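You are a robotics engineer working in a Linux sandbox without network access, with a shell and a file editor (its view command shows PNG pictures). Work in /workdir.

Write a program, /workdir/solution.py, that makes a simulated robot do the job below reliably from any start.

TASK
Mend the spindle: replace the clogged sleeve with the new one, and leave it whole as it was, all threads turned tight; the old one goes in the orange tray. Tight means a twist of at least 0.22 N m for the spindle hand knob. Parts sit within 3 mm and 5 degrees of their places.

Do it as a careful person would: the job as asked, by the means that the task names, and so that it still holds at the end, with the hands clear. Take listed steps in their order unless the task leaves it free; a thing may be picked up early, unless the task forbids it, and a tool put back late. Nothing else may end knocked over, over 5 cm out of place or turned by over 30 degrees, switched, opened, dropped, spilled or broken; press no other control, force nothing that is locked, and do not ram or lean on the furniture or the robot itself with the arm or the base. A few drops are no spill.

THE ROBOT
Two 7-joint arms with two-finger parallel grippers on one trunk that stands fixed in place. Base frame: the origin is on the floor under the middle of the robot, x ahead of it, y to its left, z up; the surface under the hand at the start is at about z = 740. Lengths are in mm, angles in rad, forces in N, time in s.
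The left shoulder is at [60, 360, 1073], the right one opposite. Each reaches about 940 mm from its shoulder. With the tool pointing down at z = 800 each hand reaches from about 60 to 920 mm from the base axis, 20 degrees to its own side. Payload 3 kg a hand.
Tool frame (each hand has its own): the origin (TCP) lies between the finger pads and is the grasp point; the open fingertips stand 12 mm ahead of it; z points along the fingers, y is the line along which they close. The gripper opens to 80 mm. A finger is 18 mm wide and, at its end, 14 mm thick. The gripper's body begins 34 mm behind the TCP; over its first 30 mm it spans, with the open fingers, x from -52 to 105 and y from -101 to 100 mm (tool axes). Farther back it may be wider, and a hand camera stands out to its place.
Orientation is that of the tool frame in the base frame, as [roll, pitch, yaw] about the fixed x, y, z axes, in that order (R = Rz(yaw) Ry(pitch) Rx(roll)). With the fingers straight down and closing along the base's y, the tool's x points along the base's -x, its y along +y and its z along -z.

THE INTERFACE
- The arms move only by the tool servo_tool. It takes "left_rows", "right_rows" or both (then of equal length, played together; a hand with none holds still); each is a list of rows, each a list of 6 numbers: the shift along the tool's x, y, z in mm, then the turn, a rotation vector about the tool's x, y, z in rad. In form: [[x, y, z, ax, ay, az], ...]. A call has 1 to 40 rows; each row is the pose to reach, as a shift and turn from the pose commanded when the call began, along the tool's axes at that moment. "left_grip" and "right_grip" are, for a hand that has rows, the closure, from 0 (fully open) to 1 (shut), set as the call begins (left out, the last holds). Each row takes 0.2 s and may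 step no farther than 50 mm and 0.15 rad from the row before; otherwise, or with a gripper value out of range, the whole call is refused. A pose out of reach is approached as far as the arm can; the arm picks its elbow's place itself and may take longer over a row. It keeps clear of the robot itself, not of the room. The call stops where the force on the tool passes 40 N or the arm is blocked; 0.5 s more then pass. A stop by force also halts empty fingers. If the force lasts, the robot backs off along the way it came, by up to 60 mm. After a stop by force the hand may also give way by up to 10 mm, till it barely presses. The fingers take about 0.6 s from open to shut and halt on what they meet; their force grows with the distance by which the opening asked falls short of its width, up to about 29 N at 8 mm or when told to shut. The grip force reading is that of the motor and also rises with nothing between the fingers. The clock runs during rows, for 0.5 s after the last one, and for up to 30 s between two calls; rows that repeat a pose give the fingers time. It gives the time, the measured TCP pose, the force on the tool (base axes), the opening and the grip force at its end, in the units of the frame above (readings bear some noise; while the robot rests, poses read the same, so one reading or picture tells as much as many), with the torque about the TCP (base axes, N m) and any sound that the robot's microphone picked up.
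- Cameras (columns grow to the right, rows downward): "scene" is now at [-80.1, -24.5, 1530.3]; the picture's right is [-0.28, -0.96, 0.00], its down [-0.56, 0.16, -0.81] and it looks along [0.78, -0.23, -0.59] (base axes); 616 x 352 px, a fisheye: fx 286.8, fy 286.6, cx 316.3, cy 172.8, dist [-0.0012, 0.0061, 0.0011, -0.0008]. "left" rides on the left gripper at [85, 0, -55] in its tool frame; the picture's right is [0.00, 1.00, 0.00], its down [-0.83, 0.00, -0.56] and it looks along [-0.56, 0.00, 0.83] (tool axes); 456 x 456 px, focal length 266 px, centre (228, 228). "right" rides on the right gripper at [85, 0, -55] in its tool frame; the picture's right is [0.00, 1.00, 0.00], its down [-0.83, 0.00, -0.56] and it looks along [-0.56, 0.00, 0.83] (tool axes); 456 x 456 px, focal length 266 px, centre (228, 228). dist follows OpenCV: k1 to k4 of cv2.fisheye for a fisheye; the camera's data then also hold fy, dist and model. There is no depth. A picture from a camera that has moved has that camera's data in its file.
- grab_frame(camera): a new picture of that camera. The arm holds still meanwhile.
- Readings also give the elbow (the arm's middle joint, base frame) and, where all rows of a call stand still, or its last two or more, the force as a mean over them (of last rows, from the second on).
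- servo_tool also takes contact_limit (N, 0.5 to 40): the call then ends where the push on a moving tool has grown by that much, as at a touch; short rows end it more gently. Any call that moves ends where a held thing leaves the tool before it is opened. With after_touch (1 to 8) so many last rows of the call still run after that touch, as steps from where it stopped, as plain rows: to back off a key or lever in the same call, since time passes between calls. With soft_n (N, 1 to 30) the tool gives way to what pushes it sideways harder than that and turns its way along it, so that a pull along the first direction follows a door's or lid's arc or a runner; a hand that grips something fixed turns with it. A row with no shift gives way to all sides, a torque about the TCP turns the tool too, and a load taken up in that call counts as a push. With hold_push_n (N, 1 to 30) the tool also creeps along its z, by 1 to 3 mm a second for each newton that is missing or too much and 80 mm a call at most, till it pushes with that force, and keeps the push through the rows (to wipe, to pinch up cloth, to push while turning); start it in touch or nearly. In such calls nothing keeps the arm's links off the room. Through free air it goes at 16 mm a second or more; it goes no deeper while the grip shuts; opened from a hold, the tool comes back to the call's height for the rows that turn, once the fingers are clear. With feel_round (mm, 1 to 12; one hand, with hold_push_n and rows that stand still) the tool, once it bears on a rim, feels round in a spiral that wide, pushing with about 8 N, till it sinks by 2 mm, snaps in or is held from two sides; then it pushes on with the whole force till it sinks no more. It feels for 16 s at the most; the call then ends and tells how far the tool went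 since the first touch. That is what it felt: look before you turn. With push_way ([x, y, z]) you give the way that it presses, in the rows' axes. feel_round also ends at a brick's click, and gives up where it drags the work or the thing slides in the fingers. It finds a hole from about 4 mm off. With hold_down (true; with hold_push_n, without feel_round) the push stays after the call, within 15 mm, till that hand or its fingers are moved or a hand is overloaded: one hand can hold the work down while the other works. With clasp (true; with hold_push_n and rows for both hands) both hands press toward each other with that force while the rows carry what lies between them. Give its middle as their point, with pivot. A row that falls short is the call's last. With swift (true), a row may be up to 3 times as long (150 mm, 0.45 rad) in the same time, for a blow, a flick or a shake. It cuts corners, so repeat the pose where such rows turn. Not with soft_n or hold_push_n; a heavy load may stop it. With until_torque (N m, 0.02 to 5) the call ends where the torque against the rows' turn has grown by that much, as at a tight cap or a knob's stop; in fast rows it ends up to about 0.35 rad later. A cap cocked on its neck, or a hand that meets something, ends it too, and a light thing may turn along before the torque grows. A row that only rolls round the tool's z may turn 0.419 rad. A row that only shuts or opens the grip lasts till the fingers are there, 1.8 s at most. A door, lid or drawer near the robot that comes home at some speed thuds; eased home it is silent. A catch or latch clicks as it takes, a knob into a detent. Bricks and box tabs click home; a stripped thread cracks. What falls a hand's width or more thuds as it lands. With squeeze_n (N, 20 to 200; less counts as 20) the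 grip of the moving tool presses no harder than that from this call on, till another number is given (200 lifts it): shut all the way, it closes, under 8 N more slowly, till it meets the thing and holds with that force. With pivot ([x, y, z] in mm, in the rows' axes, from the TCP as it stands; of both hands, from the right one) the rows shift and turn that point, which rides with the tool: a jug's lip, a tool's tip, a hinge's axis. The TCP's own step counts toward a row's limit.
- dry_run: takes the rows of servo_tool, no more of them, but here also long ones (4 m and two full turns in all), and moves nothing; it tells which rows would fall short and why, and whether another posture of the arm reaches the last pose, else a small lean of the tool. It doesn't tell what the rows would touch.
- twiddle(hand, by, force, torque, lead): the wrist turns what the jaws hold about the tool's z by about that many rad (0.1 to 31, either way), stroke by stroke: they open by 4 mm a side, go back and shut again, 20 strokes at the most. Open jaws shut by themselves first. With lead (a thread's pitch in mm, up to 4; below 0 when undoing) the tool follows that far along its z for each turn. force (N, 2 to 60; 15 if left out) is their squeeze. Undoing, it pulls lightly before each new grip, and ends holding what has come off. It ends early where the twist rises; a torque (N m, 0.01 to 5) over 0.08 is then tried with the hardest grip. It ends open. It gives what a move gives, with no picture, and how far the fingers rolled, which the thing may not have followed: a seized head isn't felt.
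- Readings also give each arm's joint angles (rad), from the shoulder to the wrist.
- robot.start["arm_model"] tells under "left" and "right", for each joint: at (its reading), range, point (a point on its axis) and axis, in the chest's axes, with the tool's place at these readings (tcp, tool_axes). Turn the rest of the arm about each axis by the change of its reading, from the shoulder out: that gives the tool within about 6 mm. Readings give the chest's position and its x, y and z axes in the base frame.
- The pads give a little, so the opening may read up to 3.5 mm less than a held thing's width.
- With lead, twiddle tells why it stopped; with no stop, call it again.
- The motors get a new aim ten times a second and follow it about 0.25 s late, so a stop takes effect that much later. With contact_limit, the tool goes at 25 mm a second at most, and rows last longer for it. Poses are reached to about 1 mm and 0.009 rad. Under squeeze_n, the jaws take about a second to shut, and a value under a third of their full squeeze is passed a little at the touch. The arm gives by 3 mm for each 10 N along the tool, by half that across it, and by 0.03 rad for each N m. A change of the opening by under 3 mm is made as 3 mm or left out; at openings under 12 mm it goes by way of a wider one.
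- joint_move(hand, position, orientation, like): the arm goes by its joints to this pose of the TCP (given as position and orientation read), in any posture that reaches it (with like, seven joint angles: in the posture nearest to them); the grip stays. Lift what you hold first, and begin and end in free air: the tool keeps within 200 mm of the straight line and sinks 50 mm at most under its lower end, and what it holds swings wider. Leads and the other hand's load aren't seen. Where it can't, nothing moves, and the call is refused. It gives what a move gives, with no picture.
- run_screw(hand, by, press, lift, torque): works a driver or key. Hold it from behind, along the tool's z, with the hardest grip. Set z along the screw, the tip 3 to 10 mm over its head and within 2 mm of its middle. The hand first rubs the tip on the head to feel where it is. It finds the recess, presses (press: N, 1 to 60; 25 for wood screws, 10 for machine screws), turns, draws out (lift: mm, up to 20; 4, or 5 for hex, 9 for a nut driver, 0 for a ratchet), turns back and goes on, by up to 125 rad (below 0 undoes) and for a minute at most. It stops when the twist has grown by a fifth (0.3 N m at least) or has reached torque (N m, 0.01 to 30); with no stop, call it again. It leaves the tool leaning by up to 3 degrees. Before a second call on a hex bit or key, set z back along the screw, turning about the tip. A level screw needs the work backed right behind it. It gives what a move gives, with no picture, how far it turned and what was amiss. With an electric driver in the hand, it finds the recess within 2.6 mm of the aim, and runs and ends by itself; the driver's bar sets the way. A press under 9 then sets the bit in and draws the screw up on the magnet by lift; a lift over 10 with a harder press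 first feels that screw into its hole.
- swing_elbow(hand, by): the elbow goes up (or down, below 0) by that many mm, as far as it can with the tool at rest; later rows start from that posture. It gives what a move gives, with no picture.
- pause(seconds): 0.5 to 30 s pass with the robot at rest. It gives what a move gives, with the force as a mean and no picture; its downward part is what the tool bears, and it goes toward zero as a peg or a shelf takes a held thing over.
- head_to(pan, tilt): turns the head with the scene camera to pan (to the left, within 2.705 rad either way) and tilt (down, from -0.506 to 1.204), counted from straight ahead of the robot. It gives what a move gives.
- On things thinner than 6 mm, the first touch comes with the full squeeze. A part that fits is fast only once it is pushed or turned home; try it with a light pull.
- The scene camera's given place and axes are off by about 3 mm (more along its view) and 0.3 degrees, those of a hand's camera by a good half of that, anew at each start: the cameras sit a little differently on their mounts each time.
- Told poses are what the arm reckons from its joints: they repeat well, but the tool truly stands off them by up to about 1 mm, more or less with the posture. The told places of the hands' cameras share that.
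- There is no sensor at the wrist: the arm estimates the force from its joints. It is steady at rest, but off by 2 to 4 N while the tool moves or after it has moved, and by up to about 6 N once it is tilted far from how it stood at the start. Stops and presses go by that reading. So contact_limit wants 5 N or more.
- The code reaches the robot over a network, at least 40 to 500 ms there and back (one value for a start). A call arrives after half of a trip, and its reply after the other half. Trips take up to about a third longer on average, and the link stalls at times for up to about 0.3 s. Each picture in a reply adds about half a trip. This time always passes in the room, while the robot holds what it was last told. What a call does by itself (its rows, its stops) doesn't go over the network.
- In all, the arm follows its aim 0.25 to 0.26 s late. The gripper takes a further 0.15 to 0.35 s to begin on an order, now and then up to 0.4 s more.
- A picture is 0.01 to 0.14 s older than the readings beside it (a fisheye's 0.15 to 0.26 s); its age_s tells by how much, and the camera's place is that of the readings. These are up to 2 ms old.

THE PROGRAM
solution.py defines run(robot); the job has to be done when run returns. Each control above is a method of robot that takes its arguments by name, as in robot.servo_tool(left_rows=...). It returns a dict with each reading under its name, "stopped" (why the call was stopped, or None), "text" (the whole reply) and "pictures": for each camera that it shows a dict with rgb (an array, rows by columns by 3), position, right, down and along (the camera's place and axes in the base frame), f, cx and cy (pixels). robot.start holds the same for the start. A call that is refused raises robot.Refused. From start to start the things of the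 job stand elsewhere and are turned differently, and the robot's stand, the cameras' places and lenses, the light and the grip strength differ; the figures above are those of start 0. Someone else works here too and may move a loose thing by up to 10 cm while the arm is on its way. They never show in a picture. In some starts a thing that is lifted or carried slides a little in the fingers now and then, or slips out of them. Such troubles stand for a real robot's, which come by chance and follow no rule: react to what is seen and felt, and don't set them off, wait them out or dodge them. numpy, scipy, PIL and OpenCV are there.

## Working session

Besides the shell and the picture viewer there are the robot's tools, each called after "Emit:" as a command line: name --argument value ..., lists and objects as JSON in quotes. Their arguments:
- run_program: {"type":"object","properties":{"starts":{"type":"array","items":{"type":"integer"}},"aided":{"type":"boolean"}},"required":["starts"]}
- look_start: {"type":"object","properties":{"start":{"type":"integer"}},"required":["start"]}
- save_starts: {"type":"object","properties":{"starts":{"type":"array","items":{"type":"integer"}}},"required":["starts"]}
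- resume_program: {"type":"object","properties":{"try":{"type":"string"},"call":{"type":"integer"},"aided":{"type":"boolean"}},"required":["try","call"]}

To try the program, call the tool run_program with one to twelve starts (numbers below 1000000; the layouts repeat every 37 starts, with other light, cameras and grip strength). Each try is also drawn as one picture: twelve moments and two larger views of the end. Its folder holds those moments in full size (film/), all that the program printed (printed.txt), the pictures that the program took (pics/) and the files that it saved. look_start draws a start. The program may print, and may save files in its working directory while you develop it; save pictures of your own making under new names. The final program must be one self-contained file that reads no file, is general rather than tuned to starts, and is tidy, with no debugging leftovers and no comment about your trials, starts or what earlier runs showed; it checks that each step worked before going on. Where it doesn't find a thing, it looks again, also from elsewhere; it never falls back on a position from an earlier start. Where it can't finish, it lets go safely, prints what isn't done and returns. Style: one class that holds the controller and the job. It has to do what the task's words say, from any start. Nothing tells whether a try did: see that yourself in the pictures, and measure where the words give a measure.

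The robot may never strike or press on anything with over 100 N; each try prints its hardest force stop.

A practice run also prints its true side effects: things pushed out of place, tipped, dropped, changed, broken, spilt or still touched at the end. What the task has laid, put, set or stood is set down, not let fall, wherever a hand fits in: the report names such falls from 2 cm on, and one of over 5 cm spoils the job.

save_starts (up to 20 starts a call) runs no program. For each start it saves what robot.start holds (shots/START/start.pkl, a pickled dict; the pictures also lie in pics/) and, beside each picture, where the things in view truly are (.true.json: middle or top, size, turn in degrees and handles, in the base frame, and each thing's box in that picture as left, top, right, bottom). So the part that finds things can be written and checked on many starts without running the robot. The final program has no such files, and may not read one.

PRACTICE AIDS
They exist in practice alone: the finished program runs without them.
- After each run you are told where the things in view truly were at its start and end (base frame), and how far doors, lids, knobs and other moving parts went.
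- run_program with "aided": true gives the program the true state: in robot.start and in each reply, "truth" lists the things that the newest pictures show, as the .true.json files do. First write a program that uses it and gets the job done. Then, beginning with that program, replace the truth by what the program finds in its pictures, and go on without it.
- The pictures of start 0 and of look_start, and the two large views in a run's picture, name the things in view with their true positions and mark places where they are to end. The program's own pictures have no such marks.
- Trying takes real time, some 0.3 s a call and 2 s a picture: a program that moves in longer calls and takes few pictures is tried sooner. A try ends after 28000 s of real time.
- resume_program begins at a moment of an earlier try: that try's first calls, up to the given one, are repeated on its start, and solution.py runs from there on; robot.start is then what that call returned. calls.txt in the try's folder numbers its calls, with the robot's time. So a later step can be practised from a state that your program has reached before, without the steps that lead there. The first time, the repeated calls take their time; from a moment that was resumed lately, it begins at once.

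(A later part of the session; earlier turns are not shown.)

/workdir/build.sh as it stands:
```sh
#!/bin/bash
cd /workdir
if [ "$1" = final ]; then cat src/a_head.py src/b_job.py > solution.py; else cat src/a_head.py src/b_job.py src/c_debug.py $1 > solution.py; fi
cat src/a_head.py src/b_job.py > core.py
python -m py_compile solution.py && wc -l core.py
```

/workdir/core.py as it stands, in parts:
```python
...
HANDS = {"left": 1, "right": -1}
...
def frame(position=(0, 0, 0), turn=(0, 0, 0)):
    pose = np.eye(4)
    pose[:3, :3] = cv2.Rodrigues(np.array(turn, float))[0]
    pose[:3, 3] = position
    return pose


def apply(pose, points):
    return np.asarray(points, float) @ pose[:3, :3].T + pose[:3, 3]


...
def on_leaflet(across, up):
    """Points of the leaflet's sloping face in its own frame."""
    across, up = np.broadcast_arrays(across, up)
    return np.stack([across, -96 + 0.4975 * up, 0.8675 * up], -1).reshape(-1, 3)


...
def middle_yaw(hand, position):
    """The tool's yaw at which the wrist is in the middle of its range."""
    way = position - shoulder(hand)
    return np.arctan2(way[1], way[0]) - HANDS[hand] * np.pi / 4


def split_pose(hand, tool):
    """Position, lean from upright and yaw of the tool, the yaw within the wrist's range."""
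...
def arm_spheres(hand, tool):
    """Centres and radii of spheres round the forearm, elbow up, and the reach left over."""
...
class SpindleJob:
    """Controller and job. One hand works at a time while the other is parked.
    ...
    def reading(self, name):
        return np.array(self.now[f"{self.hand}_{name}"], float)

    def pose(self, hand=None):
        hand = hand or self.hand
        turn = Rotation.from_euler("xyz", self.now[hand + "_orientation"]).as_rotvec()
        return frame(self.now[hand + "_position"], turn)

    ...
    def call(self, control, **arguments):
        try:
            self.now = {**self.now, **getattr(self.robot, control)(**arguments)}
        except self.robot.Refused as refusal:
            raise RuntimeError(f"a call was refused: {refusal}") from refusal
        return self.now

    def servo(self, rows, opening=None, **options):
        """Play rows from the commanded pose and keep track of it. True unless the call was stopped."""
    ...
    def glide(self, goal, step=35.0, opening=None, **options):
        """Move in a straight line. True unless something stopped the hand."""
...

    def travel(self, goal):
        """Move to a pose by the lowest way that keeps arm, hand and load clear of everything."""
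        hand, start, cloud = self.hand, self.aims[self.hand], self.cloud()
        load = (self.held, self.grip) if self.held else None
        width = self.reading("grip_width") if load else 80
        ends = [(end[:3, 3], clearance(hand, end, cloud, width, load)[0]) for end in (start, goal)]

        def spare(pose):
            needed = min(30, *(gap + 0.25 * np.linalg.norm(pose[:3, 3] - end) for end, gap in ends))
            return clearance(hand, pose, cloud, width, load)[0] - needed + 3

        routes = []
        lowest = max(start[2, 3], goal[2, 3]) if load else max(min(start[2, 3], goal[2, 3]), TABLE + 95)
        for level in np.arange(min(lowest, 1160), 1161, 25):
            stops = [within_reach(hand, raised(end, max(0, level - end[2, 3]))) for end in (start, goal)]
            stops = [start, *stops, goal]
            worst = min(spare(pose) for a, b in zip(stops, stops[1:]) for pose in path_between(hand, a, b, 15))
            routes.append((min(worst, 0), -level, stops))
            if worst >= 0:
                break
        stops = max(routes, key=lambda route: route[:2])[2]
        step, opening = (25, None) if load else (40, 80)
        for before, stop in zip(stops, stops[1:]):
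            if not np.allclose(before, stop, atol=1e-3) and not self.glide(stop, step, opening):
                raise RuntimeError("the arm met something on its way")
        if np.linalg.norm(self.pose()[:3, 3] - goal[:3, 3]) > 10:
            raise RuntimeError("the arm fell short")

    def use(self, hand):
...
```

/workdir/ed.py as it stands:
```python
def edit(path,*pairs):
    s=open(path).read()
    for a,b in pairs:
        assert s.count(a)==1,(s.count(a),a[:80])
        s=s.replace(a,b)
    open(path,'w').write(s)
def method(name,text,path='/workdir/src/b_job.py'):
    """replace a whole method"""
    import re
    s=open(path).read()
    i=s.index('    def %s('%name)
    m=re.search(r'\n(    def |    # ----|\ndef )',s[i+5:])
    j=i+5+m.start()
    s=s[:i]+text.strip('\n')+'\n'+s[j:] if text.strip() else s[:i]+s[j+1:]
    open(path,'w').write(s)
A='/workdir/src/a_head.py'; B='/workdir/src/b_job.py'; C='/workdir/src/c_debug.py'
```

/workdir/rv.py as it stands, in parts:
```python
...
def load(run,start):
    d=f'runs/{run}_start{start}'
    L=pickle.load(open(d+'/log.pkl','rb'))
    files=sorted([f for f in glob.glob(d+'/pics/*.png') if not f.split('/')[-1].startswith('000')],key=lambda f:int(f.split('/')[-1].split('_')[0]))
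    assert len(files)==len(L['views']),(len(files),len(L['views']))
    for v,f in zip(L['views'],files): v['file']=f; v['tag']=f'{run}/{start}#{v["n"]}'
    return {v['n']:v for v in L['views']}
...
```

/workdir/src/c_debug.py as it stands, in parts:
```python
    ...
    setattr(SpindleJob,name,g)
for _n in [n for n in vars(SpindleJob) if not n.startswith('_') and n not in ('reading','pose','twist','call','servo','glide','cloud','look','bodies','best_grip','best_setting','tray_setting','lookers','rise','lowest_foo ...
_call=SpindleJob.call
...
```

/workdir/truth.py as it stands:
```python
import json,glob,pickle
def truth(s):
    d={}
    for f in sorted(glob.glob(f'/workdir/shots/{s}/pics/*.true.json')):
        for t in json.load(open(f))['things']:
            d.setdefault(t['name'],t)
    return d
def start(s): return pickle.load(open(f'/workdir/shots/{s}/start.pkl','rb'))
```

View /workdir/runs/021_start100/film.png

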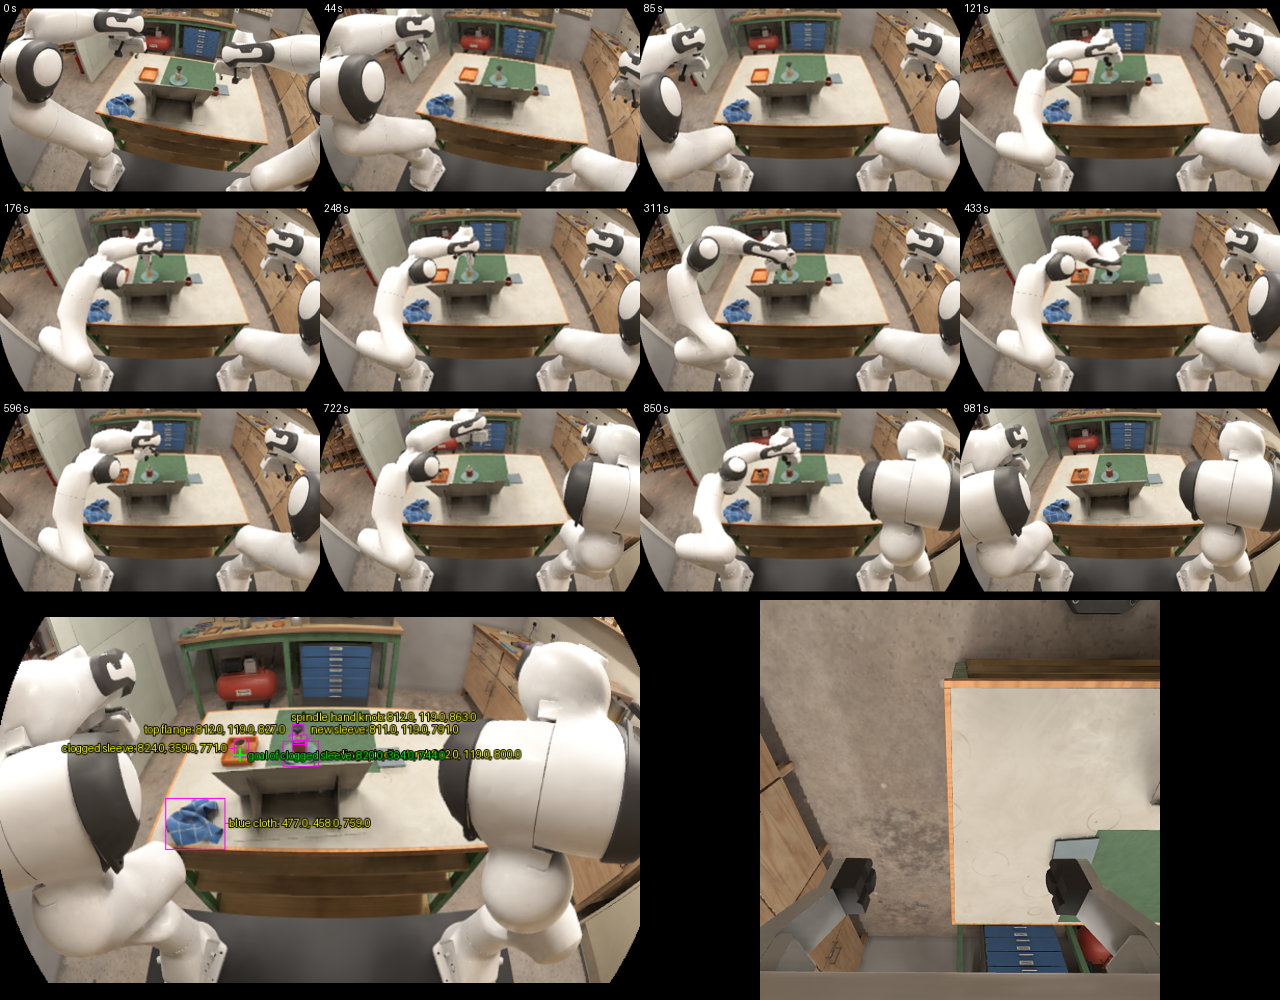

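```bash
cd /workdir && cat arm.py | head -40; cat > t14.py <<'EOF'
import sys,glob,pickle,numpy as np
from core import *
np.set_printoptions(precision=0,suppress=True,linewidth=200)
def fk(model,q):
    T=np.eye(4); pts=[]
    for j,a in zip(model['joints'],q):
        p=np.array(j['point'],float); pts.append(apply(T,p))
        T=T@frame(p)@frame(turn=np.array(j['axis'])*(a-j['at']))@frame(-p)
    return np.array(pts)+[0,0,1073]
for d in sorted(sum([glob.glob(f'runs/{r}_start*') for r in sys.argv[1:]],[])):
    L=pickle.load(open(d+'/log.pkl','rb')); lf=None
    for v in L['views']:
        if 'spindle leaflet' in v['truth']: lf=v['truth']['spindle leaflet']
    P=L['views'][-1]['places'].get('leaflet'); cl=apply(P,on_leaflet(np.linspace(-212,212,60)[:,None],np.linspace(0,308,40))) if P is not None else None
    sw={h:[] for h in HANDS}; best=(1e9,); lim={h:9 for h in HANDS}
    for n,h,q,p,o,e in L['calls']:
        m=L['model'][h]; J=fk(m,q); tool=frame(p,Rotation.from_euler('xyz',o).as_rotvec())
        c,r,_=arm_spheres(h,tool); sw[h].append((np.linalg.norm(c[-1]-e),n))
        lim[h]=min(lim[h],*[min(a-j['range'][0],j['range'][1]-a) for a,j in zip(q,m['joints'])])
        if cl is not None:
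            w=J[5]; seg=np.linspace(w,np.array(e),20); g=cdist(seg,cl).min()
            gm=np.min(cdist(c,cl).min(1)-r)
            if g<best[0]: best=(g,n,h,gm,sw[h][-1][0])
    print(d[5:],' '.join('%s elbow err max %.0f@%d med %.0f lim %.2f'%(h[0],*max(sw[h]),np.median([x[0] for x in sw[h]]),lim[h]) for h in HANDS),'| axis-leaflet %.0f #%d %s modelgap %.0f elbowerr %.0f'%best if len(best)>1 else '', 'truth' if lf else '')
EOF
python -c "
import pickle; L=pickle.load(open('runs/020_start1/log.pkl','rb')); m=L['model']['left']; print(m.keys()); print(m['joints'] if 'joints' in m else m)" | cut -c1-900; python t14.py 020 021
```

```text
import numpy as np
from scipy.spatial.transform import Rotation as Rot
from truth import *
DOWN=np.array([[-1.,0,0],[0,1,0],[0,0,-1]])
def Rz(a): return Rot.from_rotvec([0,0,a]).as_matrix()
def chain(h,p,R):
    S=np.array([60,360 if h=='left' else -360,1073.])
    z=R[:,2]; j7=p-z*207
    # wrist centre 88 mm off the tool axis toward the shoulder
    u=S-j7; u-=z*(u@z); u/=np.linalg.norm(u); W=j7+88*u
    d=np.linalg.norm(W-S); a=np.hypot(316,82.5); b=np.hypot(384,82.5)
    if d>a+b: return None,a+b-d
    e=(W-S)/d; n=np.array([0,0,1.])-e*e[2]; n/=np.linalg.norm(n)
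    x=(a*a-b*b+d*d)/(2*d); E=S+e*x+n*np.sqrt(a*a-x*x)
    f=(E-W)/b; g=n-f*(n@f); g/=np.linalg.norm(g)
    ax=f*384/b+g*82.5/b
    side=np.cross(e,n)
    pts=[]
    for t in np.linspace(0,1,12):
        pts.append((W+ax*(170+214*t),60))
        for sg in(-1,1): pts.append((W+ax*200*t+sg*side*75,50))
    pts.append((W,55)); pts.append((E,65))
    for t in np.linspace(-60,120,6): pts.append((j7+z*t,50))
    return pts,a+b-d
def leaf(t):
    a=np.radians(t['yaw']); ex=np.array([np.cos(a),np.sin(a),0]); ey=np.array([-np.sin(a),np.cos(a),0]); o=np.array(t['centre'][:2]+[0.])
    return np.array([o+ex*u+ey*(-96+152*v)+[0,0,740+265*v] for u in np.linspace(-210,210,43) for v in np.linspace(0,1,31)])
def clear(h,p,R,L,hand=True):
    pts,slack=chain(h,np.array(p,float),R)
    if pts is None: return None,None,slack
    arm=min(np.linalg.norm(L-q,axis=1).min()-r for q,r in pts)
    loc=(L-p)@R
    rad=np.hypot(loc[:,0],loc[:,1]); dz=np.maximum(0,np.maximum(loc[:,2]+34,-120-loc[:,2]))
    hd=np.where(rad>110,np.hypot(rad-110,dz),np.where(dz>0,dz,rad-110)).min()
    return arm,hd,slack
if __name__=='__main__':
  for s in range(37):
    d=truth(s)
    L=leaf(d['spindle leaflet']) if 'spindle leaflet' in d else np.array([[5000.,0,0]])
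    out='%2d'%s
dict_keys(['at', 'range', 'point', 'axis', 'slides', 'tcp', 'tool_axes'])
{'at': [0.08988, -0.10367, 0.07173, 2.06228, 0.00768, 1.18333, 0.15865], 'range': [[-2.86234, 2.86234], [-1.72788, 1.72788], [-2.86234, 2.86234], [0.10472, 3.03687], [-2.86234, 2.86234], [-0.57596, 3.12414], [-3.64774, 2.07694]], 'point': [[60.0, 360.0, 0.0], [60.0, 360.0, 0.0], [27.4, 362.9, 314.3], [108.4, 349.7, 322.8], [490.2, 288.2, 253.8], [490.2, 288.2, 253.8], [577.0, 274.3, 146.8]], 'axis': [[0.0, 0.0, -1.0], [0.0897, 0.996, 0.0], [0.103, -0.0093, -0.9946], [0.1605, 0.987, 0.0074], [-0.914, 0.1458, 0.3785], [0.1576, 0.9875, 0.0003], [0.0006, -0.0004, 1.0]], 'slides': [False, False, False, False, False, False, False], 'tcp': [576.9, 274.4, 46.8], 'tool_axes': [[-1.0, -0.0005, 0.0006], [-0.0005, 1.0, 0.0004], [-0.0006, 0.0004, -1.0]]}Traceback (most recent call last):
  File "/workdir/t14.py", line 17, in <module>
    m=L['model'][h]; J=fk(m,q); tool=frame(p,Rotation.from_euler('xyz',o).as_rotvec())
                       ~~^^^^^
  File "/workdir/t14.py", line 6, in fk
    for j,a in zip(model['joints'],q):
                   ~~~~~^^^^^^^^^^
KeyError: 'joints'
```

```bash
cd /workdir && python - <<'EOF'
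from ed import *
edit('t14.py',("for j,a in zip(model['joints'],q):","for j,a in zip(joints(model),q):"),("zip(q,m['joints'])","zip(q,joints(m))"),("def fk(","def joints(m): return [{k:m[k][i] for k in ('at','range','point','axis')} for i in range(7)]\ndef fk("))
EOF
python t14.py 020 021
```

```text
020_start1 l elbow err max 58@223 med 25 lim 0.58 r elbow err max 129@220 med 12 lim 0.26 | axis-leaflet 60 #216 right modelgap 32 elbowerr 16 truth
020_start10 l elbow err max 103@478 med 26 lim 0.33 r elbow err max 350@260 med 153 lim -0.00 | axis-leaflet 216 #201 left modelgap 57 elbowerr 26 truth
020_start100 l elbow err max 129@296 med 38 lim 0.17 r elbow err max 67@6 med 38 lim 0.58 | axis-leaflet 63 #151 left modelgap 26 elbowerr 19 truth
020_start101 l elbow err max 90@226 med 27 lim 0.58 r elbow err max 149@113 med 22 lim 0.26 | axis-leaflet 264 #213 left modelgap 85 elbowerr 26 truth
020_start103 l elbow err max 183@88 med 37 lim 0.11 r elbow err max 59@6 med 8 lim 0.58 | axis-leaflet 283 #219 left modelgap 124 elbowerr 30 truth
020_start104 l elbow err max 68@3 med 6 lim 0.58 r elbow err max 184@335 med 84 lim 0.11 | axis-leaflet 255 #202 right modelgap 111 elbowerr 54 truth
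020_start105 l elbow err max 157@404 med 62 lim -0.01 r elbow err max 94@223 med 7 lim 0.58 | axis-leaflet 26 #274 left modelgap 18 elbowerr 5 truth
020_start106 l elbow err max 109@72 med 48 lim 0.48 r elbow err max 73@6 med 20 lim 0.58 | axis-leaflet 160 #34 left modelgap 167 elbowerr 101 truth
020_start107 l elbow err max 103@449 med 67 lim 0.58 r elbow err max 74@199 med 25 lim 0.25 | axis-leaflet 102 #204 left modelgap 64 elbowerr 68 truth
020_start2 l elbow err max 61@3 med 38 lim 0.58 r elbow err max 208@405 med 104 lim 0.05 | axis-leaflet 246 #206 right modelgap 104 elbowerr 88 truth
020_start45 l elbow err max 133@35 med 27 lim 0.24 r elbow err max 110@480 med 36 lim 0.47 | axis-leaflet 74 #231 left modelgap 19 elbowerr 16 truth
020_start73 l elbow err max 170@87 med 40 lim 0.13 r elbow err max 67@204 med 41 lim 0.58 | axis-leaflet 301 #183 left modelgap 157 elbowerr 53 truth
021_start100 l elbow err max 88@59 med 35 lim 0.09 r elbow err max 187@76 med 82 lim 0.37 | axis-leaflet 27 #83 right modelgap 24 elbowerr 82 truth
```

```bash
cd /workdir && cat > t15.py <<'EOF'
import sys,glob,pickle,numpy as np
from core import *
np.set_printoptions(precision=2,suppress=True,linewidth=200)
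for d in sys.argv[1:]:
    L=pickle.load(open('runs/'+d+'/log.pkl','rb')); last=None
    for n,h,q,p,o,e in L['calls']:
        R=np.array(L['model'][h]['range']); m=np.minimum(q-R[:,0],R[:,1]-q); tool=frame(p,Rotation.from_euler('xyz',o).as_rotvec()); c=arm_spheres(h,tool)[0][-1]
        key=(h,int(m.argmin()),round(m.min(),1))
        if m.min()<0.12 and key!=last: print(d,n,h,'j%d'%(m.argmin()+1),np.array(q),np.round(p),'tw %.2f'%(split_pose(h,tool)[5]-middle_yaw(h,tool[:3,3])),'lean %.2f'%np.arccos(-tool[2,2]),'elbow',np.round(e-c)); last=key
EOF
python t15.py 020_start10 020_start105 020_start2 | head -24
```

```text
020_start10 334 right j7 [-1.53 -0.26  2.24  2.25  0.29  0.75 -3.64] [465.  -9. 932.] tw 2.64 lean 0.00 elbow [-39.  46.  -7.]
020_start10 351 right j7 [-1.85 -0.32  2.57  2.26  0.3   0.64 -3.59] [465.  -9. 880.] tw 2.60 lean 0.01 elbow [-35.  40.  -5.]
020_start10 385 right j7 [-1.81 -0.34  2.54  2.27  0.33  0.62 -3.61] [465. -10. 874.] tw 2.59 lean 0.00 elbow [-40.  45.  -6.]
020_start10 391 right j7 [-1.83 -0.34  2.56  2.27  0.32  0.61 -3.6 ] [465. -10. 873.] tw 2.59 lean 0.00 elbow [-38.  43.  -5.]
020_start105 439 left j7 [ 0.03  0.88  0.56  1.21 -0.46  1.18  2.07] [756.  72. 932.] tw 2.65 lean 0.00 elbow [ 24.  56. -14.]
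020_start105 462 left j7 [ 0.09  0.93  0.46  1.23 -0.42  1.07  2.  ] [757.  72. 880.] tw 2.59 lean 0.00 elbow [ 21.  51. -11.]
020_start2 180 right j7 [ 0.07  0.4   0.47  2.62 -0.95  0.25  1.96] [359. -99. 768.] tw -2.02 lean 0.03 elbow [ 54. -70. -10.]
020_start2 293 right j4 [-1.5   0.73  2.16  2.99 -0.86  0.82 -0.1 ] [ 244. -134.  910.] tw -0.10 lean 0.00 elbow [ 129. -110.  -50.]
020_start2 295 right j4 [-1.15  0.23  1.74  2.92 -0.73  0.35 -0.02] [ 286. -133.  835.] tw -0.27 lean 0.01 elbow [ 58. -63. -10.]
020_start2 387 right j7 [ 0.23  0.48  0.31  1.96 -0.22  0.73  2.01] [592. -48. 879.] tw -2.65 lean 0.00 elbow [ 20. -34.  -3.]
```

```bash
cd /workdir && cat > t16.py <<'EOF'
import sys,glob,pickle,numpy as np
from core import *
np.set_printoptions(precision=2,suppress=True,linewidth=200)
d=sys.argv[1]; L=pickle.load(open('runs/'+d+'/log.pkl','rb')); last=0
for n,h,q,p,o,e in L['calls']:
    tool=frame(p,Rotation.from_euler('xyz',o).as_rotvec()); c=arm_spheres(h,tool)[0][-1]; err=np.linalg.norm(e-c)
    if abs(err-last)>60 and h[0]==sys.argv[2]: print(n,h,np.array(q),np.round(p),'tw %.2f'%(split_pose(h,tool)[5]-middle_yaw(h,tool[:3,3])),'lean %.2f'%np.arccos(-tool[2,2]),'elbow',np.round(e),np.round(e-c)); last=err
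EOF
python t16.py 020_start10 r; cat > src/x4.py <<'EOF'

def _run(robot):
    s=SpindleJob(robot); s.hand='right'
    for by in (50,400,400):
        r=s.call('swing_elbow',hand='right',by=by); print(r['right_elbow'],r['right_position'],r['right_joint angles'],arm_spheres('right',s.pose())[0][-1].round(),r['t'],r['stopped'])
    s.servo([np.zeros(6)]); print(s.now['right_position'],s.now['right_elbow'])
EOF
./build.sh src/x4.py
```

```text
48 right [ 0.03  0.36  0.67  2.26 -0.39  0.62 -0.39] [465. -10. 872.] tw -0.12 lean 0.00 elbow [ 232. -304. 1345.] [ 46. -54.  -9.]
60 right [-0.41  0.65  1.12  2.21 -0.84  0.81 -2.88] [466. -10. 872.] tw 2.66 lean 0.00 elbow [ 291. -379. 1304.] [ 105. -128.  -49.]
62 right [ 0.46  0.29  0.25  2.27 -0.12  0.59  1.89] [466. -10. 872.] tw -2.59 lean 0.00 elbow [ 201. -268. 1353.] [ 15. -17.  -1.]
66 right [-0.42  0.65  1.13  2.22 -0.84  0.81 -2.88] [466. -10. 873.] tw 2.66 lean 0.00 elbow [ 290. -380. 1304.] [ 104. -129.  -50.]
68 right [ 0.43  0.29  0.28  2.27 -0.14  0.6   1.91] [466.  -9. 874.] tw -2.60 lean 0.00 elbow [ 203. -270. 1353.] [ 17. -19.  -1.]
72 right [-0.41  0.64  1.13  2.22 -0.83  0.81 -2.88] [466.  -9. 875.] tw 2.66 lean 0.00 elbow [ 288. -378. 1306.] [ 103. -126.  -48.]
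74 right [ 0.43  0.29  0.28  2.27 -0.13  0.6   1.9 ] [465.  -9. 875.] tw -2.59 lean 0.00 elbow [ 201. -270. 1354.] [ 16. -18.  -1.]
78 right [-0.41  0.63  1.13  2.22 -0.83  0.81 -2.89] [466.  -9. 876.] tw 2.66 lean 0.00 elbow [ 287. -378. 1307.] [ 102. -126.  -48.]
80 right [ 0.43  0.29  0.28  2.27 -0.13  0.6   1.9 ] [466.  -9. 876.] tw -2.59 lean 0.00 elbow [ 201. -271. 1354.] [ 16. -19.  -1.]
84 right [-0.41  0.62  1.12  2.22 -0.82  0.81 -2.89] [466. -10. 877.] tw 2.65 lean 0.00 elbow [ 285. -377. 1309.] [ 101. -124.  -46.]
88 right [ 0.47  0.28  0.24  2.27 -0.11  0.6   1.88] [466. -10. 877.] tw -2.59 lean 0.00 elbow [ 198. -269. 1355.] [ 14. -16.  -1.]
94 right [-0.41  0.62  1.13  2.22 -0.81  0.81 -2.89] [466. -10. 879.] tw 2.65 lean 0.00 elbow [ 284. -377. 1310.] [ 101. -124.  -46.]
98 right [ 0.46  0.27  0.25  2.28 -0.11  0.6   1.88] [465. -10. 879.] tw -2.59 lean 0.00 elbow [ 197. -270. 1356.] [ 14. -16.  -0.]
102 right [-0.41  0.61  1.12  2.22 -0.8   0.8  -2.9 ] [466. -10. 880.] tw 2.66 lean 0.00 elbow [ 282. -375. 1312.] [  99. -121.  -44.]
106 right [ 0.46  0.27  0.25  2.27 -0.11  0.6   1.88] [466. -10. 880.] tw -2.59 lean 0.00 elbow [ 196. -270. 1356.] [ 13. -16.  -1.]
110 right [-0.4   0.6   1.12  2.22 -0.79  0.8  -2.92] [466.  -9. 881.] tw 2.66 lean 0.00 elbow [ 280. -373. 1314.] [  98. -119.  -42.]
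137 right [-1.87 -0.45  2.3   2.08  0.52  0.85 -2.49] [ 572. -102.  911.] tw 1.35 lean 0.05 elbow [ 174. -200. 1334.] [-41.  85. -16.]
151 right [-1.43 -0.65  2.17  2.22  0.85  0.72 -1.24] [465. -11. 838.] tw -0.12 lean 0.00 elbow [  95. -125. 1297.] [-107.  112.  -43.]
231 right [-1.18 -0.98  1.76  1.87  0.46  1.43 -1.21] [465.  -9. 966.] tw 0.08 lean 0.58 elbow [  32.  -79. 1237.] [-144.  139. -106.]
250 right [-0.49 -1.06  1.45  2.82  1.29  1.13 -0.13] [ 311. -140.  886.] tw -1.51 lean 0.00 elbow [-141. -161. 1236.] [-201.  199. -164.]
264 right [-1.11 -0.73  1.76  2.2   0.9   0.99 -1.46] [465. -10. 927.] tw 0.07 lean 0.01 elbow [  35. -124. 1297.] [-126.  149.  -74.]
334 right [-1.53 -0.26  2.24  2.25  0.29  0.75 -3.64] [465.  -9. 932.] tw 2.64 lean 0.00 elbow [ 120. -228. 1365.] [-39.  46.  -7.]
346 right [-1.17 -0.89  1.83  2.19  1.09  1.02  1.16] [465. -10. 880.] tw -2.64 lean 0.01 elbow [  32.  -90. 1255.] [-151.  164. -102.]
351 right [-1.85 -0.32  2.57  2.26  0.3   0.64 -3.59] [465.  -9. 880.] tw 2.60 lean 0.01 elbow [ 148. -214. 1352.] [-35.  40.  -5.]
357 right [-1.17 -0.9   1.83  2.19  1.1   1.02  1.16] [465.  -9. 878.] tw -2.65 lean 0.00 elbow [  30.  -88. 1252.] [-154.  165. -104.]
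359 right [-1.84 -0.33  2.56  2.26  0.3   0.63 -3.59] [466.  -9. 878.] tw 2.60 lean 0.00 elbow [ 147. -211. 1350.] [-37.  42.  -5.]
366 right [-1.17 -0.91  1.83  2.19  1.1   1.03  1.17] [466. -11. 877.] tw -2.65 lean 0.00 elbow [  31.  -88. 1251.] [-153.  165. -104.]
368 right [-1.84 -0.32  2.56  2.27  0.3   0.61 -3.59] [465. -10. 877.] tw 2.60 lean 0.00 elbow [ 147. -212. 1351.] [-36.  42.  -5.]
376 right [-1.17 -0.91  1.83  2.19  1.11  1.02  1.16] [465. -10. 875.] tw -2.65 lean 0.00 elbow [  30.  -87. 1250.] [-155.  165. -105.]
378 right [-1.84 -0.33  2.56  2.26  0.3   0.62 -3.59] [466. -10. 876.] tw 2.60 lean 0.00 elbow [ 148. -210. 1350.] [-37.  42.  -5.]
383 right [-1.17 -0.91  1.83  2.19  1.11  1.02  1.16] [466. -10. 874.] tw -2.65 lean 0.00 elbow [  30.  -87. 1250.] [-155.  165. -105.]
385 right [-1.81 -0.34  2.54  2.27  0.33  0.62 -3.61] [465. -10. 874.] tw 2.59 lean 0.00 elbow [ 145. -207. 1349.] [-40.  45.  -6.]
389 right [-1.17 -0.92  1.83  2.19  1.12  1.02  1.16] [465. -10. 873.] tw -2.66 lean 0.00 elbow [  30.  -86. 1248.] [-156.  166. -106.]
391 right [-1.83 -0.34  2.56  2.27  0.32  0.61 -3.6 ] [465. -10. 873.] tw 2.59 lean 0.00 elbow [ 148. -208. 1349.] [-38.  43.  -5.]
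397 right [-1.37 -0.57  2.09  2.23  0.75  0.76 -1.06] [465. -10. 872.] tw -0.24 lean 0.00 elbow [  89. -144. 1317.] [-97. 107. -37.]
398 right [-1.2  -0.84  1.88  2.2   1.05  0.96  0.58] [465. -10. 872.] tw -2.05 lean 0.00 elbow [  42.  -97. 1266.] [-144.  154.  -88.]
400 right [-1.75 -0.36  2.48  2.26  0.37  0.62 -3.19] [466. -10. 872.] tw 2.14 lean 0.01 elbow [ 141. -200. 1346.] [-45.  51.  -8.]
408 right [-1.44 -0.51  2.16  2.24  0.66  0.72 -1.53] [465. -10. 872.] tw 0.29 lean 0.01 elbow [ 102. -157. 1326.] [-85.  94. -28.]
421 right [-1.62 -0.13  1.54  2.15  0.15  1.   -0.95] [ 594. -386. 1040.] tw 0.05 lean 0.00 elbow [ 144. -326. 1387.] [ 3. 38. -2.]
423 right [-1.11 -0.46  1.12  2.35  0.48  1.05 -1.07] [ 530. -324. 1040.] tw -0.08 lean 0.00 elbow [  79. -231. 1372.] [ -2. 127. -27.]
429 right [-1.56 -0.17  1.47  2.16  0.2   1.   -0.99] [ 592. -387. 1041.] tw 0.05 lean 0.01 elbow [ 141. -313. 1386.] [ 4. 51. -4.]
431 right [-1.11 -0.47  1.11  2.36  0.49  1.05 -1.08] [ 528. -323. 1040.] tw -0.08 lean 0.01 elbow [  76. -228. 1371.] [ -2. 131. -28.]
435 right [-1.8  -0.24  1.98  1.78  0.22  1.27 -2.51] [ 632. -200. 1130.] tw 1.57 lean 0.01 elbow [ 158. -275. 1373.] [-13.  54.  -6.]
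438 right [-2.45  0.77  2.34  2.39 -0.54  1.38 -0.36] [ 439. -484. 1130.] tw 0.05 lean 0.01 elbow [ -41. -520. 1339.] [ -26. -185.  -51.]
449 right [-1.06  1.02  0.98  1.34 -0.86  1.22 -0.03] [ 730. -656.  912.] tw -0.37 lean 0.00 elbow [ 264. -582. 1199.] [ -46. -111.  -52.]
453 right [-0.43  1.26  0.89  0.68 -0.85  1.42  0.09] [ 855. -449.  912.] tw -0.67 lean 0.00 elbow [ 375. -432. 1120.] [ -2. -36. -21.]
457 right [-1.72  0.7   1.23  2.12 -0.85  0.95  0.  ] [ 537. -655.  911.] tw -0.23 lean 0.00 elbow [ 104. -594. 1297.] [ -93. -150.  -61.]
461 right [-0.27  0.84  1.24  1.16 -0.79  1.62 -0.52] [ 698.  -61. 1131.] tw 0.08 lean 0.00 elbow [ 326. -351. 1263.] [ 62. -87. -47.]
465 right [-0.95  0.8   1.84  1.95 -0.77  1.49 -1.25] [ 522.  -94. 1130.] tw 1.03 lean 0.01 elbow [ 248. -485. 1309.] [ 138. -154.  -85.]
468 right [-2.37  1.06  2.24  2.39 -0.76  1.58  0.2 ] [ 399. -541. 1130.] tw -0.29 lean 0.00 elbow [ -75. -581. 1272.] [ -52. -265. -114.]
479 right [-0.29  1.29  1.03  0.7  -0.97  1.45 -0.48] [ 856. -306.  913.] tw -0.07 lean 0.00 elbow [ 383. -383. 1118.] [  6. -44. -30.]
485 right [-2.35  1.07  2.23  2.38 -0.77  1.59  0.22] [ 400. -541. 1129.] tw -0.29 lean 0.00 elbow [ -71. -586. 1268.] [ -49. -269. -118.]
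1617 core.py
```

Emit:
resume_program --try "020_start10" --call 260 --aided true

```text
start 10: the program ran to its end; ended at 416 s after 4 calls; force stops 0; side effects: spindle flange is still touched; picture: runs/022_start10/film.png
truly, at the start (base frame, mm): sanding spindle stand middle [465.0, -10.0, 800.0], turned -131.0 degrees; new sleeve middle [673.0, 268.0, 774.0], turned 37.0 degrees; top flange middle [465.0, -10.0, 827.0], turned -131.0 degrees; brass spacing collar middle [465.0, -10.0, 842.0], turned -131.0 degrees; spindle hand knob middle [465.0, -10.0, 863.0], turned -131.0 degrees; clogged sleeve middle [465.0, -10.0, 791.0], turned -131.0 degrees; scrap tray top [557.0, -356.0, 744.0], turned -120.0 degrees; sleeve board middle [606.0, 224.0, 745.0], turned -92.0 degrees; orange tray middle [557.0, -356.0, 757.0], turned -120.0 degrees; spindle leaflet middle [865.0, 26.0, 873.0], turned -78.0 degrees
truly, at the end (base frame, mm): sanding spindle stand middle [465.0, -10.0, 800.0], turned -131.0 degrees; new sleeve middle [465.0, -10.0, 791.0], turned -25.0 degrees; top flange middle [311.0, -140.0, 748.0], turned -171.0 degrees; brass spacing collar middle [571.0, -101.0, 747.0], turned -50.0 degrees; spindle hand knob middle [409.0, -139.0, 753.0], turned -60.0 degrees; clogged sleeve middle [561.0, -354.0, 771.0], turned -150.0 degrees; orange tray middle [557.0, -356.0, 757.0], turned -120.0 degrees
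[-53.0, -103.0, 1240.1] [310.8, -139.9, 758.0] [-0.888, -0.902, 2.025, 2.709, 1.642, 0.782, -0.325] [ 189. -246. 1351.] 411.8 None
[111.0, -173.9, 1335.9] [310.9, -139.9, 757.8] [-1.628, -0.398, 2.639, 2.733, 1.269, 0.19, -0.22] [ 189. -246. 1351.] 413.7 None
[135.2, -191.1, 1342.0] [310.6, -140.2, 757.8] [-1.855, -0.354, 2.838, 2.758, 1.124, 0.108, -0.122] [ 189. -246. 1351.] 415.0 None
[310.6, -140.2, 757.7] [135.2, -191.1, 1342.0]
cpu 0
```

```bash
cd /workdir && python - <<'EOF'
from ed import *
edit(B,('''        for before, stop in zip(stops, stops[1:]):
            if not np.allclose(before, stop, atol=1e-3) and not self.glide(stop, step, opening):
                raise RuntimeError("the arm met something on its way")
''','''        for before, stop in zip(stops, stops[1:]):
            if not np.allclose(before, stop, atol=1e-3):
                self.lift_elbow()
                if not self.glide(stop, step, opening):
                    raise RuntimeError("the arm met something on its way")
'''),
('''    def travel(self, goal):''','''    def lift_elbow(self):
        """Keep the elbow at the top of its circle, where the planning expects it."""
        sag = arm_spheres(self.hand, self.pose())[0][-1, 2] - self.reading("elbow")[2]
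        if sag > 25:
            self.call("swing_elbow", hand=self.hand, by=float(sag - 5))

    def travel(self, goal):'''))
edit(C,("'tray_setting',","'tray_setting','lift_elbow',"))
EOF
./build.sh
```

```text
1625 core.py
```

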